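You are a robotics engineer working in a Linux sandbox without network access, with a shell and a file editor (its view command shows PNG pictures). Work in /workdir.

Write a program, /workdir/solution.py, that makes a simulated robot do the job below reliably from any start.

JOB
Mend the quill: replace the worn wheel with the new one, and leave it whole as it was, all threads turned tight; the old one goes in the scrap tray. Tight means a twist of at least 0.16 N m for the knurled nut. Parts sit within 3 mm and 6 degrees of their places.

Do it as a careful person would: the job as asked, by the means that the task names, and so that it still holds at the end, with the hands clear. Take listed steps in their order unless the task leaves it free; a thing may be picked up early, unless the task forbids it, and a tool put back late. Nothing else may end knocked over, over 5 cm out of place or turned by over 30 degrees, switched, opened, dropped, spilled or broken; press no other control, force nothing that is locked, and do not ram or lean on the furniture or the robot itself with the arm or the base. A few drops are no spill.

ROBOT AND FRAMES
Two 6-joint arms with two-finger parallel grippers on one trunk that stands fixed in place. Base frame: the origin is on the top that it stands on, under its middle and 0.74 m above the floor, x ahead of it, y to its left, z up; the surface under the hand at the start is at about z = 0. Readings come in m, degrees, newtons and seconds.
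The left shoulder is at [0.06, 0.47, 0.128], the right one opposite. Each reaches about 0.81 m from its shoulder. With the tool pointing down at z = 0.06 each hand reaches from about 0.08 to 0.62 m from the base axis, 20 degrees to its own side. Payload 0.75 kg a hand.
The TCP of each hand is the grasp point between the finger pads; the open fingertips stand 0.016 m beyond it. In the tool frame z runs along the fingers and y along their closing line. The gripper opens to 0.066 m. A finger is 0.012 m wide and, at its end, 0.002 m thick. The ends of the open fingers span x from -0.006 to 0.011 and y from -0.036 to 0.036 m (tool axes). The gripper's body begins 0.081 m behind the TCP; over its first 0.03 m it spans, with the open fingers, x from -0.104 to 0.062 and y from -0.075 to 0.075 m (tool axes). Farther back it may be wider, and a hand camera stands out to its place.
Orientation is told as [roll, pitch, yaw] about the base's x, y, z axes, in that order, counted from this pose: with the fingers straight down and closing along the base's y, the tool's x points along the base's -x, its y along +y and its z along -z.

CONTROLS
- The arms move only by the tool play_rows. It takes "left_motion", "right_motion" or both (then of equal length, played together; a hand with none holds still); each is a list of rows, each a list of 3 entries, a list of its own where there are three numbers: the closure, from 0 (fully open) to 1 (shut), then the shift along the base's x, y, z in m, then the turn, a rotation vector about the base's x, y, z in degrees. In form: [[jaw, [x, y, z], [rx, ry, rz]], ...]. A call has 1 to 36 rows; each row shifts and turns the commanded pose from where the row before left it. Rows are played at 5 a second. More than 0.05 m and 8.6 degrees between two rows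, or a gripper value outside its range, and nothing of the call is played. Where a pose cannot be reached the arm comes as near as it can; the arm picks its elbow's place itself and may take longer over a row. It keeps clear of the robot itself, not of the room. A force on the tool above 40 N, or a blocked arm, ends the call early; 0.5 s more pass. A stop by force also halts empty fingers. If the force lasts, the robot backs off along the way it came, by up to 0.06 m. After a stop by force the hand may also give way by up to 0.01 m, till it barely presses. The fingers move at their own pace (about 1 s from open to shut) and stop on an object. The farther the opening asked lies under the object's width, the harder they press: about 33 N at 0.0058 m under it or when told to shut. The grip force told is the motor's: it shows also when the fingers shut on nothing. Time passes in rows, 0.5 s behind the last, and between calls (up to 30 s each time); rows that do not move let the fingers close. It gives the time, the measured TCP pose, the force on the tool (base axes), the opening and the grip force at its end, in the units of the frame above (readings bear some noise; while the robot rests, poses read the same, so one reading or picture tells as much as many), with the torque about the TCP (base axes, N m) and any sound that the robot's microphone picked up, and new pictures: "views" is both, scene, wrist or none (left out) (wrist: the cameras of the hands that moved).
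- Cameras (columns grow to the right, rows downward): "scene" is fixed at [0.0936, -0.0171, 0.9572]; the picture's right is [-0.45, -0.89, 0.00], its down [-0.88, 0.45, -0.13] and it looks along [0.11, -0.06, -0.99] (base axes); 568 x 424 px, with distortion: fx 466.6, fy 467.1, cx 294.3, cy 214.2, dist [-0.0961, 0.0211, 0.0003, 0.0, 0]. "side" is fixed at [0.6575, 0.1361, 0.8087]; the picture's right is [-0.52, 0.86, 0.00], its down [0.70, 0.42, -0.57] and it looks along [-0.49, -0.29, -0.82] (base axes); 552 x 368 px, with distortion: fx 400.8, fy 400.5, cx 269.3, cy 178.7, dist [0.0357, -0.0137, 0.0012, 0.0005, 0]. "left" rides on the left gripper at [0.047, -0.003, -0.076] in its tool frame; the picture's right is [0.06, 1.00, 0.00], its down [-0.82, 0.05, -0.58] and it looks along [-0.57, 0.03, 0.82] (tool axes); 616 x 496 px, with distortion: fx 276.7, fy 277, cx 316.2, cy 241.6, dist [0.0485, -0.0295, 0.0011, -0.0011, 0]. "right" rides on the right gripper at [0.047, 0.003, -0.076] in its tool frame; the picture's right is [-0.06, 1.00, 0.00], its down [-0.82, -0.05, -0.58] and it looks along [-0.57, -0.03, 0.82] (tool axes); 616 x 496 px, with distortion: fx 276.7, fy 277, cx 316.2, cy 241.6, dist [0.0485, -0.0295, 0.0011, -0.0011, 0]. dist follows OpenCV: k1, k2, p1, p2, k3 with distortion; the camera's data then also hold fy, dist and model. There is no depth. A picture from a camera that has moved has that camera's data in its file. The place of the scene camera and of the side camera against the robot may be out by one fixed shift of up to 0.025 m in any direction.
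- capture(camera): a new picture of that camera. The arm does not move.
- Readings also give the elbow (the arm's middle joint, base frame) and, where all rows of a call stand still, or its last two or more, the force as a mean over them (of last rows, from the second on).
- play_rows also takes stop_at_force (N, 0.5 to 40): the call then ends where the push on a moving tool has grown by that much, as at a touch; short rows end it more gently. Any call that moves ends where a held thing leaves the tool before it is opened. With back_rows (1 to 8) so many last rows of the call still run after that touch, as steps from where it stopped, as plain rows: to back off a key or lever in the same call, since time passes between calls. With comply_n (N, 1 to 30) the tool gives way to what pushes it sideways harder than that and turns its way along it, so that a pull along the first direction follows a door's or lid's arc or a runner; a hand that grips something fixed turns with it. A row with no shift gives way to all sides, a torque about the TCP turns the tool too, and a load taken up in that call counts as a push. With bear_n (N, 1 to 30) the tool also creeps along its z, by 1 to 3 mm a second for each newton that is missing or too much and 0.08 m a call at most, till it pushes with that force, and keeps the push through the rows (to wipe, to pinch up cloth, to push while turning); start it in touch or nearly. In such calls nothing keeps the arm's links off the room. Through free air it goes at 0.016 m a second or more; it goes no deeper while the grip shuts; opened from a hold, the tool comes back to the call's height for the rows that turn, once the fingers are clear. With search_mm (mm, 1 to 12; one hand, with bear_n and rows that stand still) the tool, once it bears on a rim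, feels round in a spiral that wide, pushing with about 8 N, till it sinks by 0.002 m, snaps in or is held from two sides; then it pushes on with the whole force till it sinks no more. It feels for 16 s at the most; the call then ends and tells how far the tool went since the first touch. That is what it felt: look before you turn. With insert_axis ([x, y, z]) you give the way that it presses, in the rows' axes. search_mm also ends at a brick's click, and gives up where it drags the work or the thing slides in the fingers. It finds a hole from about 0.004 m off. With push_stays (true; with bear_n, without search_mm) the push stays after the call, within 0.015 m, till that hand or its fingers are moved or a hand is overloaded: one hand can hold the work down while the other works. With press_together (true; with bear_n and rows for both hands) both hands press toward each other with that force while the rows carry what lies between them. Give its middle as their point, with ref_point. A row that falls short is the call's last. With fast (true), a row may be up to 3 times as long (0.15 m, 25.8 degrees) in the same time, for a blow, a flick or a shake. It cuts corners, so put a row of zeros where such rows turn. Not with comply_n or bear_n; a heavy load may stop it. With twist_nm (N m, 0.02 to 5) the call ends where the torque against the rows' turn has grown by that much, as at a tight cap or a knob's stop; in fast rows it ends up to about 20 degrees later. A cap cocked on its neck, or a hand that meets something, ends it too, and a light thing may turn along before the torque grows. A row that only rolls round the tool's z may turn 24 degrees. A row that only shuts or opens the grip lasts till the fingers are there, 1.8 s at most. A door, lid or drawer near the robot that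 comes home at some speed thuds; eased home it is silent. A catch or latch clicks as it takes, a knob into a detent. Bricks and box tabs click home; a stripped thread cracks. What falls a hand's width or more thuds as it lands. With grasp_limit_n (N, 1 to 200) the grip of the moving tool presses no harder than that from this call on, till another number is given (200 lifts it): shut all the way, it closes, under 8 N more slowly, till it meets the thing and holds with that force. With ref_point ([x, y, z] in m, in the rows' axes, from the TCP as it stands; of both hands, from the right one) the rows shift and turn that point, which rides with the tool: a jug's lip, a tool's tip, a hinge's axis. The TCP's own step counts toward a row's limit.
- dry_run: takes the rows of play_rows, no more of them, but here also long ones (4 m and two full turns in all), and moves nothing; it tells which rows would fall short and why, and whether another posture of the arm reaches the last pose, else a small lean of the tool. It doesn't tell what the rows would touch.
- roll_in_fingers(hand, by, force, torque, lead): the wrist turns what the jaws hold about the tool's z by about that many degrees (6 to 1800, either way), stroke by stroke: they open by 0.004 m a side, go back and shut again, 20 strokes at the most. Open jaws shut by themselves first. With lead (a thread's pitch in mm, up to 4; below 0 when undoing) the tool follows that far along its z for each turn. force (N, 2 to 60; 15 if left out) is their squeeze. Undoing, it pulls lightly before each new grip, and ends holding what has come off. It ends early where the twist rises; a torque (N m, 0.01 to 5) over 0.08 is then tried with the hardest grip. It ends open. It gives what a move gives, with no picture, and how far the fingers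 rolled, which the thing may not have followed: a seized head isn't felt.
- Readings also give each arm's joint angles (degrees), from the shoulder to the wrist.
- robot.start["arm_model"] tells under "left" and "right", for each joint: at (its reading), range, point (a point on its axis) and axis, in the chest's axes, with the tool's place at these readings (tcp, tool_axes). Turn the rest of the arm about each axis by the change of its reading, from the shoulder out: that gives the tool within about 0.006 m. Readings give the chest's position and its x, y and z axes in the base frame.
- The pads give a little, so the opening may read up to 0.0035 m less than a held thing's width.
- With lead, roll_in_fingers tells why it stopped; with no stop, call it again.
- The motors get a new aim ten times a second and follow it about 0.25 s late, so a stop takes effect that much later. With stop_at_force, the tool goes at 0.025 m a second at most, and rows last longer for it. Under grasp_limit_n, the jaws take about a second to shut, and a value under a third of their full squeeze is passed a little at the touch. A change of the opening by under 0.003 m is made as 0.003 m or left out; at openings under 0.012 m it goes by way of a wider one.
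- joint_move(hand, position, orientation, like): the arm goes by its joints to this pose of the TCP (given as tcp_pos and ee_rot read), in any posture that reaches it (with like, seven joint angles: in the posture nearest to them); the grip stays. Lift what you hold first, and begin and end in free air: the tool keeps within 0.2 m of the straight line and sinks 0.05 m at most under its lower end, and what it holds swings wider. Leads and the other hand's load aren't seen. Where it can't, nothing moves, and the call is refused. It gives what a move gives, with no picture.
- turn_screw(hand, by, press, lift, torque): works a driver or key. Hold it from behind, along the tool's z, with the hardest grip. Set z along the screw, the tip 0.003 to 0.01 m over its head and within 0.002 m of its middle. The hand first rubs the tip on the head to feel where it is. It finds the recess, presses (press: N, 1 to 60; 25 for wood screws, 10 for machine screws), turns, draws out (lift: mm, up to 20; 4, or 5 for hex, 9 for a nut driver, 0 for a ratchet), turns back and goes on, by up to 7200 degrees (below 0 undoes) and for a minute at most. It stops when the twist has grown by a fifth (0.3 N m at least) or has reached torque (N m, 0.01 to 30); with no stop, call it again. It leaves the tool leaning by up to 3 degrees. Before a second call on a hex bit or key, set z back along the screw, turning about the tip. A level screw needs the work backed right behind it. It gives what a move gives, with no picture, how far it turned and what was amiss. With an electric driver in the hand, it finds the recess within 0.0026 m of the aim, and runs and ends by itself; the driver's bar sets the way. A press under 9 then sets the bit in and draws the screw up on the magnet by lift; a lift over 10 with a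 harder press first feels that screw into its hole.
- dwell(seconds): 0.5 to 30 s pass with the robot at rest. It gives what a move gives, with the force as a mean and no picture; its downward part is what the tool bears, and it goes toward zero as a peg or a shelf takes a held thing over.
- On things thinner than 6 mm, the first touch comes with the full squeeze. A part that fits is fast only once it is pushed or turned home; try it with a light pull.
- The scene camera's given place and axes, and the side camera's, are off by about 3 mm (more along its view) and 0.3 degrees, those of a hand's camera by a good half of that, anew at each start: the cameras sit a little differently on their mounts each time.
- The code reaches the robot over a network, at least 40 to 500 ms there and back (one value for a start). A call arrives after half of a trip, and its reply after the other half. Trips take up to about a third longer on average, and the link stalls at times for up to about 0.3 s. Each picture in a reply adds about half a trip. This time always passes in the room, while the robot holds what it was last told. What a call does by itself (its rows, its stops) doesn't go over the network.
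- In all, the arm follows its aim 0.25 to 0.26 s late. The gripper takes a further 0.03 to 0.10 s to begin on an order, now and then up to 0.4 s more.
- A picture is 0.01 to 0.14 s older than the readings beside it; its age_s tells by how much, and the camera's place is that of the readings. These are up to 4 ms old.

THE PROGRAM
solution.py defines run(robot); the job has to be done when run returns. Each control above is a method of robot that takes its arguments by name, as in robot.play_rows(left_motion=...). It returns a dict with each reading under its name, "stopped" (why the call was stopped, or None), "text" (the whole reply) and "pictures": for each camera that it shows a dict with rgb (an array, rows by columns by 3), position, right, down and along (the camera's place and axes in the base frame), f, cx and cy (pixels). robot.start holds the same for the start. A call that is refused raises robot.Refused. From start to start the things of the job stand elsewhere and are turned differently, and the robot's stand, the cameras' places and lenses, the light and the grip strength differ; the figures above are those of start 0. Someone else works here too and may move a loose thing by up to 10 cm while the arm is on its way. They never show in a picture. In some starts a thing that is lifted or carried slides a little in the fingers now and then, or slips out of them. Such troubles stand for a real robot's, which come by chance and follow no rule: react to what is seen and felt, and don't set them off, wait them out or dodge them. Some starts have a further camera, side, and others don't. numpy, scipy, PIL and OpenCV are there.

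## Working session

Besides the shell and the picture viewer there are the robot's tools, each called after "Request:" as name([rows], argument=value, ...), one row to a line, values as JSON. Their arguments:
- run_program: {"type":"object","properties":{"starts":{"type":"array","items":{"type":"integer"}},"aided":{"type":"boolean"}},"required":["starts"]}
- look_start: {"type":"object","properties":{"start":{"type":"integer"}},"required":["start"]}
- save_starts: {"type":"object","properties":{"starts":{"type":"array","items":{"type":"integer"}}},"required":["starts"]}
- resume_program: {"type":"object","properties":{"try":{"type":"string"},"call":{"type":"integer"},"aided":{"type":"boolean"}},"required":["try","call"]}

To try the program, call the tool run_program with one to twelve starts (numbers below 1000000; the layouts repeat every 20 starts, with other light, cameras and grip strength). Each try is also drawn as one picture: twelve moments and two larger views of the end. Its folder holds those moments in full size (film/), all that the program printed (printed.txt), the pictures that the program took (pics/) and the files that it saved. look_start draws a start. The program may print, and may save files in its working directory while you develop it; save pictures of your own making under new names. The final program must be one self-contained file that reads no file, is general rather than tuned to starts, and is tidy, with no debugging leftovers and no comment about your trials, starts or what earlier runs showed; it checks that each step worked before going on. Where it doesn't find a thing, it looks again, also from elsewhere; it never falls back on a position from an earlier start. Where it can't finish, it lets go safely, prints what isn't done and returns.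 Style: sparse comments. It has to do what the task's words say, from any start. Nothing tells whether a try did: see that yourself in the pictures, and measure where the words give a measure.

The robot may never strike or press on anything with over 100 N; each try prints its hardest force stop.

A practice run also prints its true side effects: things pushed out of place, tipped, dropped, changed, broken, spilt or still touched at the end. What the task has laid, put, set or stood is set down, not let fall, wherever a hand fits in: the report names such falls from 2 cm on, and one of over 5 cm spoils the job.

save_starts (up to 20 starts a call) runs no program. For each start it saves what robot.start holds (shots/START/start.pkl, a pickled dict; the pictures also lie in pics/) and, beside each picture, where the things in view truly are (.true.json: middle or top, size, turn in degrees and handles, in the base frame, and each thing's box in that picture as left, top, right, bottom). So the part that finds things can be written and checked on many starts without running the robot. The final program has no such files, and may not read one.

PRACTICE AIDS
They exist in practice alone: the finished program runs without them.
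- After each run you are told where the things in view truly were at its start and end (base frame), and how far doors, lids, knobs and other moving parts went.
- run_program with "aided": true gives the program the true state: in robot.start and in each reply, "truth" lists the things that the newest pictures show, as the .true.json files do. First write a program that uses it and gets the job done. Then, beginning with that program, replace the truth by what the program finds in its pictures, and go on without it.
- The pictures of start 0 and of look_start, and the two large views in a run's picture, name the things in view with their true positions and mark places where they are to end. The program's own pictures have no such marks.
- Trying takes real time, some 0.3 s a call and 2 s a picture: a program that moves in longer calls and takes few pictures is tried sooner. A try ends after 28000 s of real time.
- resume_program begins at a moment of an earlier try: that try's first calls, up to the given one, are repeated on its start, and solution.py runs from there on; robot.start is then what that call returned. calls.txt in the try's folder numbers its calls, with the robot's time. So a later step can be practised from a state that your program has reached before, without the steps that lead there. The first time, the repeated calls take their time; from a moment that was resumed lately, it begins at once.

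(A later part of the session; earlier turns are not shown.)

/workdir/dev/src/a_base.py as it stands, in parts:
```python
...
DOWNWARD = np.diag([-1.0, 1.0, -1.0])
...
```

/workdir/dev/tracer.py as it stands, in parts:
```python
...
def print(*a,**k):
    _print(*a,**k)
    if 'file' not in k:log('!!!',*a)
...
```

```bash
cd /workdir && cat build.sh dev/build.sh dev/tracer.py dev/chaos.py dev/drops.py dev/tr.sh dev/ev.sh dev/sub.py dev/lib.py dev/show.py
```

```text
#!/bin/bash
cd /workdir/dev; cat src/*.py $1 > ../solution.py


import pickle,sys,io,os,time
np.set_printoptions(suppress=True,linewidth=220,legacy="1.25")
def fmt(g):return np.r_[g[:3]*1000,g[3:]/DEG].round(2)
LOG=open('trace.txt','w');SHOTS=[];JOB=[None];NCALL=[0]
def log(*a):print(*a,file=LOG,flush=True)
def where():
    f=sys._getframe(2);o=[]
    while f:
        n=f.f_code.co_name
        if n in('run','main','work'):break
        if not n.startswith(('_','<')) and n not in('call','send','play'):o.append(n)
        f=f.f_back
    return '.'.join(o[::-1][-4:])
_call0=Arm.call
def _call(self,name,**k):
    try:return _call0(self,name,**k)
    finally:
        NCALL[0]+=1;r=self.reply;J=JOB[0];P=self.pose;ax=np.r_[J.axis,0] if J.axis is not None else np.zeros(3)
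        s='%d t%.0f %s %-38s'%(NCALL[0],r['time_s'],self.side[0],where())
        pos=self.posture(P);s+=' tcp %s yaw %.0f tilt %s'%(((P[:3,3]-ax)*1e3).round(1),pos[3]/DEG,(P[:2,2]/DEG).round(1))
        if self.held:G=P@self.grasp;s+=' foot %s ax %s'%(((apply(G,[0,0,-self.held.height])-ax)*1e3).round(1),(G[:2,2]/DEG).round(1))
        log(s,'F',self.force,'Tz',self.torque[2],'op',self.opening,r[self.side+'_finger_force'],r['stopped'] or '',*[f'{k}={v}' for k,v in r.items() if not k.startswith(('left','right','chest','time_s','stopped','text','pictures','truth'))])
Arm.call=_call
_look0=Arm.look
def _look(self):
    v=_look0(self);SHOTS.append(dict(tag=where(),n=NCALL[0],pic=self.reply['pictures'][self.side],cam=v.pose.copy(),pose=self.pose,mount=self.mount.copy(),truth=self.reply.get('truth'),grasp=self.grasp,held=self.held and self.held.name,axis=JOB[0].axis,Q=JOB[0].quill))
    if self.reply.get('truth'):log('   truth',[(t['name'][:6],t['centre'],t.get('tilt')) for t in self.reply['truth'] if 'centre' in t and t['name'][:4] in('new ','worn','knur','whee','scra')])
    return v
Arm.look=_look
def wrap(cls,name,show):
    f=getattr(cls,name)
    def _w(self,*a,**k):
        pre=self.pose if isinstance(self,Arm) else None
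        r=f(self,*a,**k);log('   ',name,show(self,a,r,pre));return r
    setattr(cls,name,_w)
wrap(Arm,'learn',lambda s,a,r,pre:'surprise %s'%fmt(gap(pre,a[0])))
wrap(Part,'fit',lambda s,a,r,pre:'%s moved %s share %.2f'%(s.name,fmt(gap(a[1],r[0])),r[1]))
wrap(Bench,'sight',lambda s,a,r,pre:r[1])
wrap(Bench,'notice',lambda s,a,r,pre:'%s %s %s'%(a[1].name,r,s.places.get(a[1],np.zeros(1)).round(4)))
wrap(Bench,'notice_tray',lambda s,a,r,pre:'%s %s'%(r,s.tray))
wrap(Bench,'stance',lambda s,a,r,pre:r and (np.array(r)/DEG).round())
class Pk(pickle.Pickler):
    def persistent_id(s,o):
        if isinstance(o,Part):return('part',PARTS.index(o))
        if isinstance(o,Arm):return('arm',JOB[0].arms.index(o))
        if o is JOB[0].robot:return('robot',0)
def checkpoint(name):
    J=JOB[0];log('=== checkpoint',name,'call',NCALL[0])
    Pk(open(f'ck_{name}.pkl','wb')).dump((J.__dict__,[{k:v for k,v in a.__dict__.items() if k!='reply'} for a in J.arms],NCALL[0]))
def restore(robot,path):
    J=Job.__new__(Job);arms=[Arm.__new__(Arm),Arm.__new__(Arm)]
    class U(pickle.Unpickler):
        def persistent_load(s,p):return {'part':PARTS,'arm':arms,'robot':[robot]}[p[0]][p[1]]
    d,ad,NCALL[0]=U(open(path,'rb')).load();J.__dict__.update(d)
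    for a,x in zip(arms,ad):a.__dict__.update(x);a.reply=robot.start
    JOB[0]=J;return J
class Rob:
    def __init__(s,r):s.r=r;s.start=r.start;s.Refused=r.Refused
    def __getattr__(s,n):return getattr(s.r,n)
    def capture(s,**k):
        NCALL[0]+=1;r=s.r.capture(**k);log(NCALL[0],'capture');SHOTS.append(dict(tag='scene',n=NCALL[0],pic=r['pictures'][k['camera']],truth=r.get('truth')));return r
def ck(name,label):
    f=getattr(Job,name)
    def _w(self,*a,**k):checkpoint(label(a));return f(self,*a,**k)
    setattr(Job,name,_w)
for _n in('remove','fit_on','scrap','screw_down','slide_on','recover'):ck(_n,lambda a,n=_n:'%s_%s_%d'%(n,a[0].name[:3],NCALL[0]))
wrap(Job,'inspect',lambda s,a,r,pre:'%s %s'%(a[0].name,r))
wrap(Job,'in_tray',lambda s,a,r,pre:'%s %s'%(r,WORN.spot(a[0],s.tray,.07,True)))
wrap(Arm,'lower',lambda s,a,r,pre:'left %.1f'%(r*1e3))
wrap(Bench,'travel',lambda s,a,r,pre:'miss %s'%fmt(gap(a[1],a[0].pose)))
MOVES=[]
_play=Arm.play
def _p(self,aims,*a,**k):
    q0,l0=self.joints.copy(),self.lag.copy();r=_play(self,aims,*a,**k)
    if r and len(aims)>1:MOVES.append(dict(side=self.side,q0=q0,l0=l0,aims=np.array(aims),q1=self.joints.copy(),held=self.held and self.held.name,tag=where(),off=self.offsets.copy()))
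    return r
Arm.play=_p
_print=print
def print(*a,**k):
    _print(*a,**k)
    if 'file' not in k:log('!!!',*a)
_init=Job.__init__
def _i(self,robot):_init(self,robot);JOB[0]=self
Job.__init__=_i
_run=run
def main(robot):_run(robot)
def finish(J):
    try:J.work()
    except Trouble as e:print('Stopped',e)
    J.withdraw();print(J.left_undone())
def run(robot):
    try:main(Rob(robot))
    finally:pickle.dump(SHOTS,open('shots.pkl','wb'));pickle.dump(MOVES,open('moves.pkl','wb'))


RNG=np.random.default_rng(int(time.time()*1000)%2**31);CH=dict(rows=None,drops=0,target=None,max=8,p=.8,setbacks=0)
_hold=Handling.hold
def _h(arm,part,top,lean):
    _hold(arm,part,top,lean)
    CH['rows']=int(RNG.integers(0,11)) if part in CH['target'] and RNG.random()<CH['p'] and CH['drops']<CH['max'] else None
Handling.hold=staticmethod(_h)
_send=Arm.send
def _s(self,steps,**o):
    w=where()
    if self.held and CH['rows'] is not None and ('travel' in w or ('draw_off' in w and RNG.random()<.1)):
        if CH['rows']<len(steps):
            k=CH['rows'];CH['rows']=None;CH['drops']+=1;CH['setbacks']=0;part=self.held;self.held=None
            if len(steps)>1 and k==0:k=1
            st=(steps+[np.zeros(6)]*3)[:k+3][-36:];jaw=1-(2*part.radius+.004)/FULL_OPENING
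            self.call('play_rows',**{self.side+'_motion':[[self.jaw if i<k else jaw,s[:3].tolist(),(s[3:]/DEG).tolist()] for i,s in enumerate(st)]})
            for s in st:self.aimed=spin(s[3:])@self.aimed
            self.lag=np.zeros(6);self.grip(0);at=self.pose[:3,3]-np.r_[JOB[0].axis,0]
            r=self.robot.capture(camera='scene');CH['last']=(part.name,w,at.round(3))
            log('DROP',part.name,w,at.round(3))
            raise Setback(f"the {part.name} slipped out of the fingers")
        CH['rows']-=len(steps)
    return _send(self,steps,**o)
Arm.send=_s
_rec=Job.recover
def _r(self,part):
    CH['setbacks']+=1
    if CH['setbacks']>CH.get('patience',2):raise Trouble('chaos: gave up')
    _rec(self,part)
    if 'last' in CH:
        v=next(self.views());T=SHOTS[-1]['truth'] or []
        q=[t for t in self.robot.start['truth'] if t['name'][:4] in('knur','worn')];me=[t for t in T if part.name.split()[0] in t['name']]
        log('LAND',*CH.pop('last'),'->',[(np.round(np.array(t['centre'])-np.r_[q[0]['centre'][:2],0],3),t['tilt'],t['foot_top_z']) for t in me if 'centre' in t],'call',NCALL[0])
Job.recover=_r
def main(robot):
    CH['target']=[[NUT],[FLANGE],[NEW,WORN],[NUT]][int(RNG.integers(0,4))];log('target',[p.name for p in CH['target']])
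    _run(robot)


RNG=np.random.default_rng(int(time.time()*1000)%2**31)
KEY={NUT:'knur',FLANGE:'whee',WORN:'worn',NEW:'new '}
def true_of(T,part):return next((t for t in T or [] if t['name'][:4]==KEY[part] and 'centre' in t),None)
def main(robot):
    J=Job(robot);J.survey();arm=J.worker
    q=np.array((true_of(robot.start['truth'],NUT) or true_of(robot.start['truth'],WORN))['centre'][:2]);shift=J.axis-q
    for part in(NUT,FLANGE,WORN,NEW):
        for attempt in range(4):
            try:
                if part in J.stack:J.unscrew() if part is NUT else J.strip(arm,part)
                else:J.fetch(part,arm)
                d=heading(RNG.uniform(0,2*np.pi));r=RNG.uniform(.015,.075);yaw=arm.facing(J.axis)
                J.travel(arm,holding(arm.grasp,np.r_[J.axis+r*d,.15+part.height],yaw))
                v=np.r_[d*RNG.choice([-1,1])*RNG.uniform(0,.02),0].tolist();arm.held=None;jaw=1-(2*part.radius+.004)/FULL_OPENING
                arm.call('play_rows',**{arm.side+'_motion':[[arm.jaw,v,[0,0,0]],[jaw,v,[0,0,0]],[jaw,[0,0,0],[0,0,0]]]});arm.grip(FULL_OPENING);J.lift(arm,.02)
            except Setback as e:
                log('setback',e);J.places.pop(part,None);J.clear_hands()
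            except Trouble as e:break
            next(J.views());t=true_of(SHOTS[-1]['truth'],part);SHOTS[-1].update(case=(part.name,attempt),axis=J.axis,Q=J.quill,shift=shift,stack=[p.name for p in J.stack],places={p.name:x for p,x in J.places.items()},tray=J.tray)
            if t is None:log('LAND',part.name,None);break
            c=np.array(t['centre']);rel=c[:2]-q;log('LAND',part.name,rel.round(3),t['tilt'],t['foot_top_z'],'call',NCALL[0])
            if norm(rel)<.004:
                if part not in J.stack:J.stack.append(part)
                continue
            if part in J.stack:J.stack.remove(part)
            xy=c[:2]+shift;J.places[part]=np.r_[xy,t['foot_top_z'][1]]
            if t['tilt']==0 and norm(rel)>.11 and attempt<3:continue
            f=arm.facing(xy)
            for back,side in((-.03,.07),(-.03,-.07),(.04,0),(-.04,0)):
                pose=hand_pose(xy-back*heading(f)+side*heading(f+np.pi/2),.17,f)
                if arm.span(pose)<REACH:
                    J.travel(arm,pose);arm.look();SHOTS[-1].update(case=(part.name,attempt),shift=shift,stack=[p.name for p in J.stack])
            break
        if part in J.stack:break
#!/bin/bash
# tr.sh RUN from to
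awk -v a=$2 -v b=$3 '/^[0-9]/{n=$1} n>=a&&n<=b' /workdir/runs/$1/trace.txt | sed -E "s/\('(new|wheel|knur|worn|scra)[^']*', /(\1 /g; s/ +/ /g; s/\[ /[/g; s/ \]/]/g; s/, / /g; s/ stops so far.*//; s/; the commanded pose.*//" | cut -c1-${4:-210}
for r in "$@"; do echo "== $r"; grep -h '===\|!!!\|stopped\|^ *inspect\|^ *in_tray' /workdir/runs/$r/trace.txt | sed -E 's/ +/ /g; s/=== checkpoint ([a-z_0-9]+).*/\1/; s/^([0-9]+) t[0-9]+ (.) ([a-z_.]+) tcp.*stopped in row [0-9]+ \([a-z ]*\): (.{25}).*/STOP \1 \3 \4/; s/(\.[0-9]{4})[0-9]+/\1/g; s/ ?in_tray ([A-Za-z]+) \[\(([0-9.]+).*/tray \1 \2/; s/ ?inspect /i:/' | tr '\n' '|' ; echo; done
def sub(p,pairs):
    s=open(p).read()
    for a,b in pairs:
        assert s.count(a)==1,(p,a,s.count(a))
        s=s.replace(a,b)
    open(p,'w').write(s)
def between(p,a,b,new):
    s=open(p).read();i=s.index(a);j=s.index(b,i)
    open(p,'w').write(s[:i]+new+s[j:])
import glob,pickle,json,os,sys,time
for _f in sorted(glob.glob('/workdir/dev/src/*.py')): exec(compile(open(_f).read(),_f,'exec'))
sys.path.insert(0,'/workdir/dev')
from mont import mont
np.set_printoptions(suppress=True,linewidth=200)
def start(s):return pickle.load(open(f'/workdir/shots/{s}/start.pkl','rb'))
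def truth(s):
    seen={}
    for f in glob.glob(f'/workdir/shots/{s}/pics/*.true.json'):
        for x in json.load(open(f))['things']: seen[x['name']]=np.array(x.get('centre',x.get('top')))
    return seen
def draw(view,pts,half=110,zoom=3,centre=None,gamma=.8):
    uv=view.project(pts);c=(uv.mean(0) if centre is None else view.project(centre)).round()
    im=cv2.getRectSubPix(np.uint8(255*(view.rgb[...,::-1]/255)**gamma),(2*half+1,2*half+1),tuple(c))
    im=cv2.resize(im,None,fx=zoom,fy=zoom,interpolation=cv2.INTER_CUBIC)
    for u in uv:cv2.circle(im,tuple(((u-c+half+.5)*zoom-.5).round().astype(int).tolist()),1,(0,0,255),-1)
    return im
from lib import *
run=sys.argv[1];ns=[int(a) for a in sys.argv[3:]];S=pickle.load(open(f'/workdir/runs/{run}/shots.pkl','rb'))
sel=[s for s in S if s['n'] in ns]
mont([s['pic']['rgb'][...,::-1] for s in sel],min(len(sel),3 if len(sel)<10 else 4),'/workdir/dev/m.png',float(sys.argv[2]),['%d %s'%(s['n'],s['tag']) for s in sel])cat: build.sh: No such file or directory
```

```bash
cd /workdir && bash dev/tr.sh 019_start36 28 62 170
```

```text
28 t38 l loosen.grip_nut.close_on.relax tcp [-0.6 -1.1 140.2] yaw -225 tilt [0.1 -0.2] F [-3.1 8. -2.4] Tz 0.04 op 0.0439 0.0 
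29 t39 l loosen.grip_nut.close_on.grip tcp [1.2 -0.1 139.8] yaw -225 tilt [0.4 -0.1] F [-3.2 9. 0.6] Tz 0.04 op 0.0304 31.8 
30 t40 l unscrew.loosen.wrench.roll_to tcp [2.6 -0.8 140.] yaw -218 tilt [0.8 -0.2] F [0.5 5.1 0.2] Tz -0.13 op 0.03 31.6 
31 t41 l unscrew.loosen.wrench.roll_to tcp [4.2 -0.8 140.1] yaw -211 tilt [0.7 -0.4] F [0.7 5.8 0.6] Tz -0.31 op 0.0295 32.1 
32 t42 l unscrew.loosen.grip_nut.relax tcp [4.4 -0.8 140.1] yaw -210 tilt [0.7 -0.5] F [1.8 5. -1.1] Tz -0.23 op 0.0294 31.9 
33 t43 l unscrew.loosen.grip_nut.grip tcp [0.3 -2.4 140.3] yaw -210 tilt [0.1 -0.7] F [-1.8 4.6 -1.] Tz -0.04 op 0.0444 0.1 
34 t44 l unscrew.loosen.grip_nut.roll_to tcp [-0.8 -2.5 140.1] yaw -224 tilt [0.1 -0.5] F [-1. 3.5 -0.2] Tz 0.06 op 0.0444 0.1 
35 t45 l unscrew.loosen.grip_nut.settle tcp [-0.4 0.5 140.4] yaw -225 tilt [0.1 0.3] F [-3.3 5.2 -2.2] Tz 0.04 op 0.0444 0.1 
36 t46 l loosen.grip_nut.close_on.relax tcp [-0.4 0.5 140.4] yaw -225 tilt [0. 0.3] F [-3.2 5.9 -2.9] Tz -0.02 op 0.0444 0.1 
37 t47 l loosen.grip_nut.close_on.grip tcp [0.2 0.7 140.5] yaw -225 tilt [0.2 0.5] F [-3.5 6.5 -1.3] Tz 0.01 op 0.0309 32.0 
38 t48 l unscrew.loosen.wrench.roll_to tcp [0.3 1. 140.5] yaw -218 tilt [0.2 0.4] F [-2.7 10.4 -0.6] Tz -0.3 op 0.0309 31.9 
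39 t49 l unscrew.loosen.wrench.roll_to tcp [0.7 1.2 140.2] yaw -210 tilt [0.2 0.5] F [-1.8 7.7 0.7] Tz -0.28 op 0.0309 31.8 
40 t50 l unscrew.loosen.wrench.roll_to tcp [1. 1.5 140.2] yaw -202 tilt [0.1 0.6] F [1.2 0.9 7.1] Tz -0.12 op 0.0309 32.1 
41 t50 l unscrew.loosen.wrench.roll_to tcp [1. 2.1 140.3] yaw -194 tilt [0.1 0.6] F [1.8 -0.6 8.4] Tz -0.1 op 0.0309 32.3 
42 t51 l unscrew.loosen.wrench.roll_to tcp [1.3 2.6 140.3] yaw -186 tilt [-0. 0.6] F [1.4 -1. 7.8] Tz -0.14 op 0.0309 31.7 
43 t52 l unscrew.loosen.wrench.roll_to tcp [1.4 2.9 140.4] yaw -178 tilt [-0.1 0.7] F [0.1 5.2 6.9] Tz -0.13 op 0.0309 32.0 
44 t55 l unscrew.roll_to tcp [-1.9 1.3 140.7] yaw 95 tilt [0.1 0.3] foot [-2. 2.9 118.3] ax [-0.1 -0.3] F [-4. 9.6 0.] Tz -0.1 op 0.0306 32.1 
45 t56 l unscrew.grip_nut.relax tcp [-1.9 1.3 140.7] yaw 96 tilt [0.2 0.4] F [-5.6 10.6 -0.1] Tz -0.07 op 0.0306 32.2 
46 t57 l unscrew.grip_nut.grip tcp [-1.7 1.2 140.9] yaw 96 tilt [0.2 0.4] F [-4.7 8. -2.4] Tz -0.03 op 0.0437 0.0 
47 t61 l unscrew.grip_nut.roll_to tcp [-0.9 2. 141.2] yaw -225 tilt [-0.1 0.3] F [-3.5 6. -2.] Tz -0.02 op 0.0437 0.1 
48 t62 l unscrew.grip_nut.settle tcp [0.2 -0.5 143.] yaw -225 tilt [0.2 -0.1] F [-5.9 9.4 -1.1] Tz -0.01 op 0.0437 0.0 
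49 t63 l unscrew.grip_nut.close_on.relax tcp [0.8 -1.2 143.4] yaw -225 tilt [0.3 -0.4] F [-3.3 4.6 -0.9] Tz -0.02 op 0.0437 0.0 
50 t64 l unscrew.grip_nut.close_on.grip tcp [1.9 -0.6 143.7] yaw -225 tilt [0.5 -0.3] F [-5.1 11.7 -0.8] Tz -0.06 op 0.0301 32.4 
51 t66 l unscrew.roll_to tcp [-0.6 14.7 143.8] yaw -91 tilt [-1. 2.5] foot [-1. 13.7 119.5] ax [1. -1.9] F [-0.4 2.6 1.9] Tz -0.06 op 0.0267 31.6 stopped in row 8 (left h
52 t67 l unscrew.grip_nut.relax tcp [-0.3 15.2 143.9] yaw -92 tilt [-1.1 2.5] F [-0.8 1.7 2.1] Tz 0.01 op 0.0261 31.8
53 t68 l unscrew.grip_nut.grip tcp [-0. 14.8 143.7] yaw -92 tilt [-1. 2.3] F [-1.4 -0.3 0.2] Tz -0.02 op 0.0441 0.1
54 t70 l unscrew.grip_nut.roll_to tcp [-3.6 13.5 146.3] yaw -224 tilt [-2.7 3.4] F [-6.9 10. -5.1] Tz -0.01 op 0.0444 1.2
55 t71 l unscrew.grip_nut.settle tcp [2.5 2.1 144.1] yaw -225 tilt [-0.2 0.5] F [1.5 -0.2 3.3] Tz 0.02 op 0.0441 0.1
56 t72 l unscrew.grip_nut.settle tcp [1. -0.3 143.9] yaw -225 tilt [0. 0.3] F [-3. 4.7 -0.4] Tz 0.01 op 0.0441 0.0
57 t73 l unscrew.grip_nut.settle tcp [0.6 0.2 144.] yaw -224 tilt [-0.1 0.5] F [-3.6 7.6 -2.3] Tz -0.05 op 0.0441 0.0
58 t74 l unscrew.grip_nut.close_on.relax tcp [0.6 0.3 144.] yaw -224 tilt [-0.1 0.5] F [-5.3 10.2 -2.] Tz -0.05 op 0.0441 0.0
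59 t75 l unscrew.grip_nut.close_on.grip tcp [1. 0.1 144.1] yaw -224 tilt [-0. 0.4] F [-0.4 -0.5 4.7] Tz 0.04 op 0.0306 31.8
60 t78 l unscrew.roll_to tcp [-1.9 -1. 145.] yaw 94 tilt [0.3 1.1] foot [-1.8 -0. 121.8] ax [-0.4 -0.8] F [-6.2 8.5 -4.4] Tz -0.04 op 0.0304 32.4
61 t79 l unscrew.grip_nut.relax tcp [-1.8 -1. 145.] yaw 95 tilt [0.4 1.] F [-5.6 8. -3.8] Tz -0.07 op 0.0304 31.4
62 t81 l unscrew.grip_nut.grip tcp [-1.1 -0.9 144.9] yaw 95 tilt [0.5 1.1] F [-0.6 -0.3 1.9] Tz -0.02 op 0.0435 0.1
```

```bash
cd /workdir && grep -n '^51 ' runs/019_start36/trace.txt | cut -c1-700; grep -n '!!!\|setback\|LAND' runs/019_start36/trace.txt runs/019_start39/trace.txt | cut -c1-200; grep 'unscrew.roll_to\|close_on.grip\|setback' runs/019_start36/trace.txt | sed -E 's/ +/ /g; s/foot.*ax \[[^]]*\]//' | cut -c1-170 | head -60
```

```text
86:51 t66 l unscrew.roll_to                        tcp [ -0.6  14.7 143.8] yaw -91 tilt [-1.   2.5] foot [ -1.   13.7 119.5] ax [ 1.  -1.9] F [-0.4  2.6  1.9] Tz -0.06 op 0.0267 31.6 stopped in row 8 (left hand): the force on the tool passed its limit at 56 N (the readings are from after the stop); the commanded pose is now the measured one stops so far=1, the hardest at 56 N
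runs/019_start36/trace.txt:103:setback the nut slipped out of the fingers
runs/019_start36/trace.txt:109:LAND nut [0. 0.] 0 [0.122, 0.137] call 71
runs/019_start36/trace.txt:247:setback the nut slipped out of the fingers
runs/019_start36/trace.txt:253:LAND nut [0. 0.] 0 [0.129, 0.144] call 205
runs/019_start36/trace.txt:294:setback the nut slipped out of the fingers
runs/019_start36/trace.txt:300:LAND nut [0. 0.] 0 [0.129, 0.144] call 242
runs/019_start36/trace.txt:340:setback the nut slipped out of the fingers
runs/019_start36/trace.txt:346:LAND nut [0. 0.] 0 [0.129, 0.144] call 278
runs/019_start39/trace.txt:153:setback the nut slipped out of the fingers
runs/019_start39/trace.txt:159:LAND nut [0. 0.] 0 [0.129, 0.144] call 110
runs/019_start39/trace.txt:200:LAND nut [0.08  0.209] 180 [0.0, 0.015] call 141
runs/019_start39/trace.txt:219:setback the fingers missed the flange
runs/019_start39/trace.txt:225:LAND flange [0. 0.] 0 [0.108, 0.118] call 156
runs/019_start39/trace.txt:257:LAND flange None
runs/019_start39/trace.txt:293:LAND worn wheel None
runs/019_start39/trace.txt:312:setback the fingers met something above the new wheel
runs/019_start39/trace.txt:319:LAND new wheel None
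29 t39 l loosen.grip_nut.close_on.grip tcp [ 1.2 -0.1 139.8] yaw -225 tilt [ 0.4 -0.1] F [-3.2 9. 0.6] Tz 0.04 op 0.0304 31.8 
37 t47 l loosen.grip_nut.close_on.grip tcp [ 0.2 0.7 140.5] yaw -225 tilt [0.2 0.5] F [-3.5 6.5 -1.3] Tz 0.01 op 0.0309 32.0 
44 t55 l unscrew.roll_to tcp [ -1.9 1.3 140.7] yaw 95 tilt [0.1 0.3]  F [-4. 9.6 0. ] Tz -0.1 op 0.0306 32.1 
50 t64 l unscrew.grip_nut.close_on.grip tcp [ 1.9 -0.6 143.7] yaw -225 tilt [ 0.5 -0.3] F [-5.1 11.7 -0.8] Tz -0.06 op 0.0301 32.4 
51 t66 l unscrew.roll_to tcp [ -0.6 14.7 143.8] yaw -91 tilt [-1. 2.5]  F [-0.4 2.6 1.9] Tz -0.06 op 0.0267 31.6 stopped in row 8 (left hand): the force on the tool passe
59 t75 l unscrew.grip_nut.close_on.grip tcp [ 1. 0.1 144.1] yaw -224 tilt [-0. 0.4] F [-0.4 -0.5 4.7] Tz 0.04 op 0.0306 31.8 stops so far=1, the hardest at 56 N
60 t78 l unscrew.roll_to tcp [ -1.9 -1. 145. ] yaw 94 tilt [0.3 1.1]  F [-6.2 8.5 -4.4] Tz -0.04 op 0.0304 32.4 stops so far=1, the hardest at 56 N
66 t87 l unscrew.grip_nut.close_on.grip tcp [ 2.3 -1. 146.1] yaw -225 tilt [-0.1 0.3] F [-1.3 3.9 -0.1] Tz -0.04 op 0.0301 32.4 stops so far=1, the hardest at 56 N
67 t90 l unscrew.roll_to tcp [ 18.6 3.8 148.5] yaw -97 tilt [ 2.7 -1.3] F [-1. 1.9 -2. ] Tz -0.02 op 0.0 18.0 stopped in row 6 (left hand): the held thing left the tool; 
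setback the nut slipped out of the fingers
87 t118 l loosen.grip_nut.close_on.grip tcp [ 1.4 -0.2 142.2] yaw -225 tilt [-0.2 0.2] F [ 0.1 0. -0.3] Tz 0.01 op 0.0307 32.0 stops so far=1, the hardest at 56 N
101 t132 l loosen.grip_nut.close_on.grip tcp [ 0.9 0.5 143.1] yaw -225 tilt [-0.2 -0.5] F [ 0.5 -2.6 -0.1] Tz 0.01 op 0.0307 32.3 stops so far=1, the hardest at 56 N
113 t144 l loosen.grip_nut.close_on.grip tcp [ 1.5 -0.3 142.9] yaw -224 tilt [0.1 0.2] F [1. 0.4 0.2] Tz 0.02 op 0.0306 32.2 stops so far=1, the hardest at 56 N
129 t160 l loosen.grip_nut.close_on.grip tcp [ 1.5 -0.1 143.7] yaw -225 tilt [-0.1 -0. ] F [ 1.2 -1.9 -0.1] Tz -0.04 op 0.0306 31.7 stops so far=1, the hardest at 56 N
142 t173 l loosen.grip_nut.close_on.grip tcp [ 0.6 0.9 141.4] yaw -224 tilt [0.3 0.7] F [-1.4 6.6 -1. ] Tz -0.03 op 0.0309 32.5 stops so far=1, the hardest at 56 N
149 t181 l unscrew.roll_to tcp [ -1.6 0.4 142.5] yaw 94 tilt [-0.3 2.4]  F [ 0.3 2.6 -0.2] Tz -0.04 op 0.0309 32.1 stops so far=1, the hardest at 56 N
157 t192 l unscrew.grip_nut.close_on.grip tcp [ 1.1 0.5 144.9] yaw -225 tilt [-0. -0.1] F [1.6 0.3 0.5] Tz 0.0 op 0.0306 31.8 stops so far=1, the hardest at 56 N
158 t196 l unscrew.roll_to tcp [ -1.4 -1.4 147.1] yaw 95 tilt [-0.6 1.4]  F [-0.7 1.8 -4.3] Tz -0.03 op 0.0304 31.9 stops so far=1, the hardest at 56 N
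164 t204 l unscrew.grip_nut.close_on.grip tcp [ 1.7 -0.5 145.4] yaw -225 tilt [-0. 0.] F [-3.5 4.8 -0.1] Tz 0.01 op 0.0303 32.2 stops so far=1, the hardest at 56 N
165 t208 l unscrew.roll_to tcp [ -1.5 -2. 146.9] yaw 94 tilt [-0.7 1.8]  F [-2.1 0.6 0.1] Tz -0.03 op 0.0303 32.5 stops so far=1, the hardest at 56 N
171 t217 l unscrew.grip_nut.close_on.grip tcp [ 0.6 0.7 147.3] yaw -225 tilt [-0.4 0.2] F [-3.7 9.9 -3.2] Tz -0.03 op 0.0309 31.9 stops so far=1, the hardest at 56 N
172 t220 l unscrew.roll_to tcp [ -1.4 -0.2 149.3] yaw 94 tilt [-1. 1.8]  F [-2.8 3.2 -3.2] Tz -0.03 op 0.0307 32.1 stops so far=1, the hardest at 56 N
181 t232 l unscrew.grip_nut.close_on.grip tcp [ 1. 0.3 149.4] yaw -225 tilt [0.3 0. ] F [-2.7 6.3 0.1] Tz -0.07 op 0.0307 32.3 stops so far=1, the hardest at 56 N
182 t236 l unscrew.roll_to tcp [ -2.7 -1.8 153.9] yaw 94 tilt [-0.1 1.2]  F [-1.2 0.5 0.8] Tz -0.02 op 0.0306 31.8 stops so far=1, the hardest at 56 N
191 t248 l unscrew.grip_nut.close_on.grip tcp [ 0.5 0.4 150.6] yaw -225 tilt [-0.2 -0.1] F [ 2.2 -6.3 4.1] Tz 0.01 op 0.0307 32.5 stops so far=1, the hardest at 56 N
192 t251 l unscrew.roll_to tcp [ -0.6 -0.8 154.5] yaw 94 tilt [-0.2 1. ]  F [ 2.2 -6.3 3.4] Tz 0.02 op 0.0307 32.0 stops so far=1, the hardest at 56 N
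200 t262 l unscrew.grip_nut.close_on.grip tcp [ 1.1 0.1 149.9] yaw -225 tilt [-0.1 -0.3] F [ 1.6 -4.2 1.9] Tz -0.01 op 0.0307 32.2 stops so far=1, the hardest at 56 N
201 t264 l unscrew.roll_to tcp [ 21.6 11.8 150. ] yaw -132 tilt [4.3 0.2] F [-0.9 2.1 -1.8] Tz 0.05 op 0.0 22.8 stopped in row 5 (left hand): the held thing left the tool
setback the nut slipped out of the fingers
220 t294 l loosen.grip_nut.close_on.grip tcp [ 0.4 0.7 150.9] yaw -225 tilt [-0.3 0.6] F [-1.9 7.1 -0.1] Tz 0.0 op 0.0307 32.1 stops so far=1, the hardest at 56 N
227 t302 l unscrew.roll_to tcp [ -1.9 -5.9 149.9] yaw 93 tilt [-2.1 1.3]  F [ 8.3 -18.3 3.9] Tz -0.2 op 0.0286 31.6 stops so far=1, the hardest at 56 N
237 t316 l unscrew.grip_nut.close_on.grip tcp [ 0.5 0.6 148.2] yaw -223 tilt [ 0.5 -0.1] F [ 6.1 -9.6 7.9] Tz 0.02 op 0.0306 31.8 stops so far=1, the hardest at 56 N
238 t317 l unscrew.roll_to tcp [ 18.1 16.3 150.1] yaw -125 tilt [5.1 3.8] F [-1.7 3.8 -1.3] Tz 0.04 op 0.0 18.7 stopped in row 5 (left hand): the held thing left the tool
setback the nut slipped out of the fingers
257 t345 l loosen.grip_nut.close_on.grip tcp [ 0.3 0.9 150.1] yaw -225 tilt [-0.3 0.4] F [-1.5 1.2 0.2] Tz -0.02 op 0.0309 32.5 stops so far=1, the hardest at 56 N
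264 t353 l unscrew.roll_to tcp [ 2.7 -2.1 152.9] yaw 92 tilt [-3.3 1. ]  F [ 7.4 -11.9 7.3] Tz 0.04 op 0.0309 32.5 stops so far=1, the hardest at 56 N
273 t365 l unscrew.grip_nut.close_on.grip tcp [ 0.4 0.8 150.8] yaw -223 tilt [ 0.4 -0. ] F [ 1.9 -2.8 1.8] Tz 0.01 op 0.0309 31.3 stops so far=1, the hardest at 56 N
274 t367 l unscrew.roll_to tcp [ 15.7 15.5 154.4] yaw -114 tilt [4.6 7.3] F [-0.4 1.8 0.1] Tz -0.02 op 0.0 23.3 stopped in row 5 (left hand): the held thing left the tool
setback the nut slipped out of the fingers
```

View /workdir/start0/pics/000_side.png

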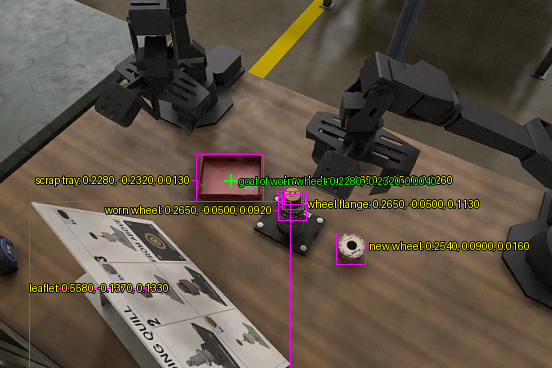

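```bash
cd /workdir && bash dev/tr.sh 019_start36 170 202 175 | sed -E 's/foot.*ax \[[^]]*\]//; s/unscrew\.//'; echo; bash dev/tr.sh 019_start39 84 108 175 | sed -E 's/foot.*ax \[[^]]*\]//; s/unscrew\.//'
```

```text
170 t215 l grip_nut.close_on.relax tcp [-0.1 0.2 147.3] yaw -225 tilt [-0.5 0.2] F [-3.1 6.7 -4.4] Tz 0.05 op 0.0442 0.0
171 t217 l grip_nut.close_on.grip tcp [0.6 0.7 147.3] yaw -225 tilt [-0.4 0.2] F [-3.7 9.9 -3.2] Tz -0.03 op 0.0309 31.9
172 t220 l roll_to tcp [-1.4 -0.2 149.3] yaw 94 tilt [-1. 1.8]  F [-2.8 3.2 -3.2] Tz -0.03 op 0.0307 32.1
173 t221 l grip_nut.relax tcp [-1.3 -0.3 149.4] yaw 95 tilt [-1. 1.9] F [-0.6 -2.4 -1.3] Tz -0.02 op 0.0307 31.7
174 t222 l grip_nut.grip tcp [-0.6 -0.7 149.5] yaw 95 tilt [-0.8 1.7] F [0.3 -3.4 -0.6] Tz 0.0 op 0.0437 0.1
175 t226 l grip_nut.roll_to tcp [-0.5 0.3 150.3] yaw -225 tilt [-0.2 -0.] F [-3.8 6.5 -5.6] Tz -0.01 op 0.0437 0.0
176 t227 l grip_nut.settle tcp [0. -0.5 150.6] yaw -225 tilt [-0.2 -0.2] F [0.6 -1.5 1.7] Tz 0.01 op 0.0437 0.0
177 t228 l grip_nut.settle tcp [1.1 -0.9 149.4] yaw -225 tilt [-0. -0.5] F [2.7 -3.3 3.] Tz 0.06 op 0.0437 0.1
178 t229 l grip_nut.settle tcp [1.2 1.1 147.3] yaw -225 tilt [0.1 -0.1] F [4.6 -6.5 3.5] Tz 0.0 op 0.0437 0.1
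179 t230 l grip_nut.settle tcp [-0.5 -0.5 149.4] yaw -225 tilt [0.1 -0.2] F [-3.1 9. -4.5] Tz -0.06 op 0.0437 0.0
180 t231 l grip_nut.close_on.relax tcp [-0.4 -0.8 149.6] yaw -225 tilt [0.1 -0.2] F [1. -2. 0.] Tz 0.01 op 0.0437 0.0
181 t232 l grip_nut.close_on.grip tcp [1. 0.3 149.4] yaw -225 tilt [0.3 0.] F [-2.7 6.3 0.1] Tz -0.07 op 0.0307 32.3
182 t236 l roll_to tcp [-2.7 -1.8 153.9] yaw 94 tilt [-0.1 1.2]  F [-1.2 0.5 0.8] Tz -0.02 op 0.0306 31.8
183 t236 l grip_nut.relax tcp [-2.2 -1.8 153.8] yaw 94 tilt [-0.2 1.1] F [-0.6 -1.2 2.2] Tz -0.04 op 0.0306 32.1
184 t238 l grip_nut.grip tcp [-1.9 -1.8 153.5] yaw 95 tilt [-0.1 1.1] F [0.9 -2.2 2.5] Tz 0.01 op 0.0437 0.2
185 t241 l grip_nut.roll_to tcp [-1.5 0.6 147.3] yaw -225 tilt [-0.1 0.1] F [-3.5 6.1 -5.7] Tz 0.01 op 0.0437 0.1
186 t242 l grip_nut.settle tcp [1.8 -0.5 152.1] yaw -225 tilt [-0. -0.4] F [-4.5 6.9 -5.6] Tz 0.02 op 0.0437 0.0
187 t243 l grip_nut.settle tcp [1.2 -1.1 152.4] yaw -225 tilt [0. -0.3] F [1.9 -4.5 2.2] Tz -0.03 op 0.0437 0.1
188 t244 l grip_nut.settle tcp [-0.5 0.7 148.1] yaw -225 tilt [-0.2 -0.] F [3.6 -7.9 2.6] Tz 0.0 op 0.0437 0.0
189 t245 l grip_nut.settle tcp [-0.3 0.3 150.2] yaw -225 tilt [-0.2 -0.] F [-4.8 8.2 -5.2] Tz 0.03 op 0.0437 0.0
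190 t246 l grip_nut.close_on.relax tcp [-0.2 0.2 150.3] yaw -225 tilt [-0.3 -0.1] F [0.7 -4.9 1.4] Tz 0.01 op 0.0437 0.0
191 t248 l grip_nut.close_on.grip tcp [0.5 0.4 150.6] yaw -225 tilt [-0.2 -0.1] F [2.2 -6.3 4.1] Tz 0.01 op 0.0307 32.5
192 t251 l roll_to tcp [-0.6 -0.8 154.5] yaw 94 tilt [-0.2 1.]  F [2.2 -6.3 3.4] Tz 0.02 op 0.0307 32.0
193 t252 l grip_nut.relax tcp [-0.5 -0.6 154.2] yaw 95 tilt [-0.3 1.] F [1.7 -5.6 2.8] Tz -0.04 op 0.0307 32.3
194 t253 l grip_nut.grip tcp [-0.6 -0.2 153.9] yaw 95 tilt [-0.3 1.] F [1.9 -5.1 2.9] Tz -0.03 op 0.0437 0.2
195 t257 l grip_nut.roll_to tcp [-1.6 1.5 147.1] yaw -225 tilt [-0.2 0.3] F [-3.1 4.4 -5.6] Tz -0.03 op 0.0437 0.1
196 t258 l grip_nut.settle tcp [1. -1.1 156.] yaw -225 tilt [0. -0.2] F [-4.5 8. -5.7] Tz 0.01 op 0.0437 0.0
197 t259 l grip_nut.settle tcp [1.4 -2.1 155.3] yaw -225 tilt [0.2 -0.6] F [1.9 -7.5 4.5] Tz 0.0 op 0.0437 0.0
198 t260 l grip_nut.settle tcp [0.5 -0.4 150.] yaw -225 tilt [-0.2 -0.4] F [2.9 -7.6 3.5] Tz 0.0 op 0.0437 0.1
199 t261 l grip_nut.close_on.relax tcp [0.6 -0.2 149.9] yaw -225 tilt [-0.2 -0.4] F [-1.9 2.2 -2.5] Tz -0.03 op 0.0437 0.1
200 t262 l grip_nut.close_on.grip tcp [1.1 0.1 149.9] yaw -225 tilt [-0.1 -0.3] F [1.6 -4.2 1.9] Tz -0.01 op 0.0307 32.2
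201 t264 l roll_to tcp [21.6 11.8 150.] yaw -132 tilt [4.3 0.2] F [-0.9 2.1 -1.8] Tz 0.05 op 0.0 22.8 stopped in row 5 (left hand): the held thing left the tool
setback the nut slipped out of the fingers
202 t266 l clear_hands.grip tcp [22.5 12.2 150.3] yaw -132 tilt [4.4 0.2] F [-0.5 2.5 -0.9] Tz -0.02 op 0.066 0.1

84 t148 r grip_nut.settle tcp [-0.2 0.7 151.1] yaw -95 tilt [-0.1 0.] F [7.4 12.6 4.5] Tz -0.02 op 0.0439 0.2 
85 t149 r grip_nut.settle tcp [-0.2 0.2 149.4] yaw -95 tilt [-0.2 -0.1] F [4.3 6.9 2.] Tz 0.0 op 0.0439 0.1 
86 t151 r grip_nut.close_on.relax tcp [-0.2 0.1 149.4] yaw -95 tilt [-0.2 -0.1] F [2.2 1.8 0.1] Tz 0.03 op 0.0439 0.0 
87 t152 r grip_nut.close_on.grip tcp [-0.2 0.1 149.5] yaw -95 tilt [-0.1 -0.1] F [1.3 2.4 -0.1] Tz -0.03 op 0.0309 32.6 
88 t156 r roll_to tcp [0.5 -0.1 150.5] yaw 224 tilt [-0.4 -0.3]  F [7.5 15.3 8.2] Tz -0.06 op 0.0309 33.2 
89 t157 r grip_nut.relax tcp [0.4 -0.1 150.5] yaw 224 tilt [-0.4 -0.3] F [7.3 12.8 7.] Tz -0.02 op 0.0309 32.9 
90 t158 r grip_nut.grip tcp [0. 0.2 150.7] yaw 224 tilt [-0.4 -0.3] F [-1.7 -4.7 -3.] Tz -0.03 op 0.0439 0.1 
91 t162 r grip_nut.roll_to tcp [0.3 -0.1 146.3] yaw -95 tilt [-0.3 -0.3] F [8. 13.6 2.4] Tz 0.01 op 0.0439 0.1 
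92 t163 r grip_nut.settle tcp [-0.4 0.9 153.1] yaw -95 tilt [-0. 0.3] F [-0.2 -0.8 -5.5] Tz 0.04 op 0.0439 0.0 
93 t164 r grip_nut.settle tcp [-0.4 0.4 149.] yaw -95 tilt [-0.1 0.1] F [8.6 16.5 2.8] Tz 0.01 op 0.0439 0.0 
94 t165 r grip_nut.close_on.relax tcp [-0.2 0.3 149.2] yaw -95 tilt [0. 0.1] F [0. -1.5 -4.] Tz 0.06 op 0.0439 0.1 
95 t167 r grip_nut.close_on.grip tcp [-0.3 0.5 149.5] yaw -95 tilt [0.1 0.1] F [-2.6 -6.4 -2.8] Tz -0.03 op 0.0309 32.6 
96 t171 r roll_to tcp [-0.1 0.7 153.5] yaw 224 tilt [-0.1 0.2]  F [3.3 5.6 1.4] Tz 0.03 op 0.0311 32.3 
97 t172 r grip_nut.relax tcp [-0.2 0.8 153.6] yaw 224 tilt [-0.1 0.2] F [1.7 2. 0.1] Tz -0.01 op 0.0311 33.3 
98 t173 r grip_nut.grip tcp [-0.6 1.3 155.7] yaw 224 tilt [0.1 0.3] F [-5. -10. -5.8] Tz 0.0 op 0.044 0.1 
99 t177 r grip_nut.roll_to tcp [-0.7 0.7 153.2] yaw -95 tilt [0.2 0.2] F [-3.2 -8.2 -5.3] Tz 0.04 op 0.044 0.1 
100 t178 r grip_nut.settle tcp [-0.9 0.6 148.2] yaw -95 tilt [-0.1 0.1] F [8.8 16.1 4.] Tz -0.06 op 0.044 0.0 
101 t179 r grip_nut.settle tcp [-0.7 -0.2 149.6] yaw -95 tilt [0. -0.] F [-2.1 -4.9 -6.1] Tz 0.0 op 0.044 0.2 
102 t181 r grip_nut.settle tcp [0.4 0.1 153.] yaw -95 tilt [0.4 0.1] F [2. 2. -1.8] Tz 0.03 op 0.044 0.1 
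103 t182 r grip_nut.settle tcp [-0.2 -0.7 150.] yaw -95 tilt [0.3 -0.1] F [9.6 16.9 3.7] Tz 0.02 op 0.044 0.1 
104 t183 r grip_nut.close_on.relax tcp [-0.7 -1. 149.3] yaw -95 tilt [0.3 -0.2] F [-1.9 -5. -6.2] Tz -0.02 op 0.044 0.0 
105 t184 r grip_nut.close_on.grip tcp [-0.6 -0.9 149.6] yaw -95 tilt [0.3 -0.2] F [6.8 13.7 2.3] Tz -0.01 op 0.0309 33.3 
106 t187 r roll_to tcp [-21.3 10.9 151.2] yaw 20 tilt [-1.3 1.2] F [3.8 7. 3.] Tz 0.05 op 0.0 25.9 stopped in row 6 (right hand): the held thing left the tool
setback the nut slipped out of the fingers
107 t189 r clear_hands.grip tcp [-22.8 11.3 150.] yaw 20 tilt [-1.5 1.3] F [-1.4 -2.4 -2.] Tz -0.06 op 0.066 0.2 
108 t190 r clear_hands.lift.move tcp [-22.4 10.6 180.7] yaw 20 tilt [-1.4 0.9] F [-9.6 -17.3 -6.8] Tz 0.02 op 0.066 0.0 
```

```bash
cd /workdir && sed -n '100,108p' runs/019_start39/calls.txt | cut -c1-200; grep -n 'inspect nut\|unscrew.roll_to\|loosen.wrench' runs/019_start39/trace.txt | cut -c1-120 | head -24
cat > dev/x.py <<'E'

def run(robot):
    np.set_printoptions(suppress=True,precision=4,linewidth=200)
    def show(t,r):print(t,np.array(r['right_tcp_pos'])*1e3,r['right_ee_rot'],r['right_force'],r['right_wrist_torque'],r['right_opening'],r['stopped'],[(x['centre'],x.get('tilt')) for x in r.get('truth',[]) if x['name'][:4]=='knur'])
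    r=robot.start;show('start',r)
    R=Rotation.from_euler('xyz',r['right_ee_rot'],degrees=True).as_matrix()@DOWNWARD;ax=-R[:,2]
    for k in range(14):
        r=robot.play_rows(right_motion=[[1,[0,0,0],(ax*8).tolist()]],views='wrist');show(k,r)
        if r['stopped']:break
E
dev/build.sh x.py
```

```text
100 178.1 s play_rows
101 179.3 s play_rows
102 180.6 s play_rows
103 181.8 s play_rows
104 182.9 s play_rows
105 184.3 s play_rows
106 186.7 s play_rows
107 188.8 s play_rows
108 190.0 s play_rows
71:    inspect nut -0.0013229776290930584
85:39 t68 r unscrew.loosen.wrench.roll_to          tcp [ -0.4  -1.  138.6] yaw -89 tilt [-0.   0.2] F [-4.7 -7.1  0.1] T
86:40 t70 r unscrew.loosen.wrench.roll_to          tcp [ -0.5  -1.  138.6] yaw -81 tilt [0.  0.2] F [-5.8 -8.2  0.4] Tz 
87:41 t71 r unscrew.loosen.wrench.roll_to          tcp [ -0.5  -0.9 138.6] yaw -72 tilt [0.  0.3] F [3.2 6.4 7.4] Tz -0.
88:42 t72 r unscrew.loosen.wrench.roll_to          tcp [ -0.6  -0.9 138.6] yaw -64 tilt [0.2 0.5] F [ 7.6 14.1  8.9] Tz 
89:43 t73 r unscrew.loosen.wrench.roll_to          tcp [ -0.6  -1.  138.6] yaw -56 tilt [0.3 0.5] F [4.7 8.6 5.8] Tz -0.
90:44 t74 r unscrew.loosen.wrench.roll_to          tcp [ -0.8  -1.  138.6] yaw -48 tilt [0.4 0.5] F [2.5 5.1 2.7] Tz -0.
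91:45 t77 r unscrew.roll_to                        tcp [ -0.2  -1.1 140.1] yaw 224 tilt [-0.2  0.3] foot [ -0.2  -0.9 11
99:53 t92 r unscrew.roll_to                        tcp [ -0.   -1.  144.2] yaw 224 tilt [-0.8  0.1] foot [  0.1  -0.5 12
108:62 t108 r unscrew.roll_to                        tcp [  0.2  -0.6 147.8] yaw 224 tilt [-0.1 -0.1] foot [  0.4  -0.3 
118:72 t126 r unscrew.roll_to                        tcp [  0.2  -0.8 146.3] yaw 224 tilt [-0.3  0. ] foot [  0.   -0.8 
125:79 t139 r unscrew.roll_to                        tcp [  0.8   0.3 147.7] yaw 224 tilt [-0.1 -0.3] foot [  0.1  -0.5 
134:88 t156 r unscrew.roll_to                        tcp [  0.5  -0.1 150.5] yaw 224 tilt [-0.4 -0.3] foot [  0.3  -0.3 
142:96 t171 r unscrew.roll_to                        tcp [ -0.1   0.7 153.5] yaw 224 tilt [-0.1  0.2] foot [ -0.5   0.4 
152:106 t187 r unscrew.roll_to                        tcp [-21.3  10.9 151.2] yaw 20 tilt [-1.3  1.2] F [3.8 7.  3. ] Tz
167:    inspect nut 0.010051097777062534
182:126 t220 r unscrew.loosen.wrench.roll_to          tcp [ -0.7   1.  152.1] yaw -87 tilt [-0.2  0.4] F [-2.8 -4.4 -0.2
183:127 t221 r unscrew.loosen.wrench.roll_to          tcp [ -0.3   0.9 153.4] yaw -79 tilt [-0.4  0.5] F [ -7.6 -13.7   
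184:128 t222 r unscrew.loosen.wrench.roll_to          tcp [ -0.6   0.8 153.7] yaw -71 tilt [-0.5  0.5] F [-5.1 -8.6 -0.7
185:129 t223 r unscrew.loosen.wrench.roll_to          tcp [ -0.4   0.8 154.8] yaw -63 tilt [-0.8  0.6] F [ -9.2 -16.   -
186:130 t224 r unscrew.loosen.wrench.roll_to          tcp [ -0.5   0.9 156.5] yaw -55 tilt [-0.9  0.8] F [-5.1 -8.4 -3.5
187:131 t225 r unscrew.loosen.wrench.roll_to          tcp [ -0.    1.1 157.1] yaw -48 tilt [-1.2  0.6] F [-2.1 -3.1 -0.5
188:132 t229 r unscrew.roll_to                        tcp [  6.4   5.5 151.3] yaw 222 tilt [1.7 0.1] foot [  6.2   4.6 1
```

Request:
resume_program(try="runs/019_start39", call=105, aided=true)

```text
start 39: the program ran to its end; ended at 202 s after 14 calls; force stops 0; side effects: qw nut is still touched; picture: runs/020_start39/film.png
truly, at the start (base frame, m): new wheel middle [0.432, 0.016, 0.016], turned -14.0 degrees; wheel flange middle [0.315, 0.0, 0.113], turned -90.0 degrees; knurled nut middle [0.315, 0.0, 0.126], turned -90.0 degrees; worn wheel middle [0.315, 0.0, 0.092], turned -90.0 degrees; scrap tray top [0.273, -0.288, 0.004], turned -124.0 degrees; scrap tray middle [0.273, -0.288, 0.013], turned -124.0 degrees; leaflet middle [0.6, -0.123, 0.133], turned -90.0 degrees
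truly, at the end (base frame, m): new wheel middle [0.432, 0.016, 0.016], turned -14.0 degrees; wheel flange middle [0.315, 0.0, 0.113], turned -93.0 degrees; knurled nut middle [0.315, 0.0, 0.151], turned 65.0 degrees; worn wheel middle [0.315, 0.0, 0.092], turned -90.0 degrees; scrap tray top [0.273, -0.288, 0.004], turned -124.0 degrees; leaflet middle [0.6, -0.123, 0.133], turned -90.0 degrees; scrap tray middle [0.273, -0.288, 0.013], turned -124.0 degrees; dust mask middle [0.67, 0.49, 0.032], turned -65.0 degrees
start [310.3   6.6 146.2] [0.0, 2.1, -97.1] [6.7, 14.0, 2.6] [-0.38, -0.14, -0.01] 0.0309 None [([0.315, 0.0, 0.136], 0)]
0 [310.2   6.5 146.3] [0.2, 2.1, -90.9] [-1.2, -2.3, 0.4] [0.09, -0.13, -0.12] 0.0308 None [([0.315, 0.0, 0.136], 0)]
1 [310.1   6.6 146.6] [0.1, 2.4, -81.6] [3.6, 5.7, -0.2] [-0.12, -0.04, -0.04] 0.0308 None [([0.315, 0.0, 0.137], 1)]
2 [309.4   6.7 149.6] [0.1, 2.7, -73.3] [-4.7, -8.5, -6.8] [0.2, -0.23, -0.03] 0.0308 None [([0.314, 0.0, 0.139], 1)]
3 [309.1   7.2 150.9] [0.5, 2.9, -65.2] [-5.4, -9.7, -6.0] [0.19, -0.21, -0.04] 0.0308 None [([0.314, 0.001, 0.141], 1)]
4 [309.3   7.  152.4] [0.8, 3.1, -57.3] [-6.1, -8.4, -5.6] [0.25, -0.22, -0.03] 0.0308 None [([0.314, 0.001, 0.142], 2)]
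5 [310.1   6.8 159.4] [1.3, 3.3, -49.3] [-8.8, -15.6, -5.9] [0.2, -0.21, -0.04] 0.0308 None [([0.315, 0.0, 0.149], 2)]
6 [309.8   7.3 159.8] [1.8, 3.4, -41.3] [0.8, 1.3, 1.4] [-0.22, 0.06, 0.02] 0.0308 None [([0.314, 0.001, 0.15], 2)]
7 [309.8   6.7 160. ] [1.7, 3.1, -33.4] [-10.6, -16.9, -6.9] [0.24, -0.15, -0.04] 0.0308 None [([0.314, 0.0, 0.15], 2)]
8 [310.3   6.4 160.8] [1.7, 3.0, -25.3] [-9.4, -17.9, -6.8] [0.26, -0.1, -0.02] 0.0308 None [([0.315, 0.0, 0.151], 3)]
9 [309.9   6.8 160.3] [1.8, 3.2, -17.4] [-8.4, -15.9, -5.7] [0.22, -0.2, -0.01] 0.0308 None [([0.314, 0.0, 0.15], 3)]
10 [310.6   7.  159.8] [2.1, 2.8, -9.3] [-10.7, -18.9, -6.2] [0.3, -0.07, 0.0] 0.0308 None [([0.315, 0.001, 0.15], 3)]
11 [310.6   6.7 160.3] [2.0, 2.7, -1.5] [-11.0, -18.8, -7.1] [0.29, -0.07, 0.01] 0.0308 None [([0.315, 0.0, 0.151], 3)]
12 [310.5   6.5 160.4] [1.9, 2.6, 6.4] [-10.4, -18.5, -6.6] [0.28, -0.08, -0.04] 0.0308 None [([0.315, 0.0, 0.151], 3)]
13 [311.    6.7 160.4] [1.9, 2.5, 14.4] [-10.3, -17.9, -6.3] [0.25, -0.06, 0.05] 0.0308 None [([0.315, 0.0, 0.151], 4)]
```

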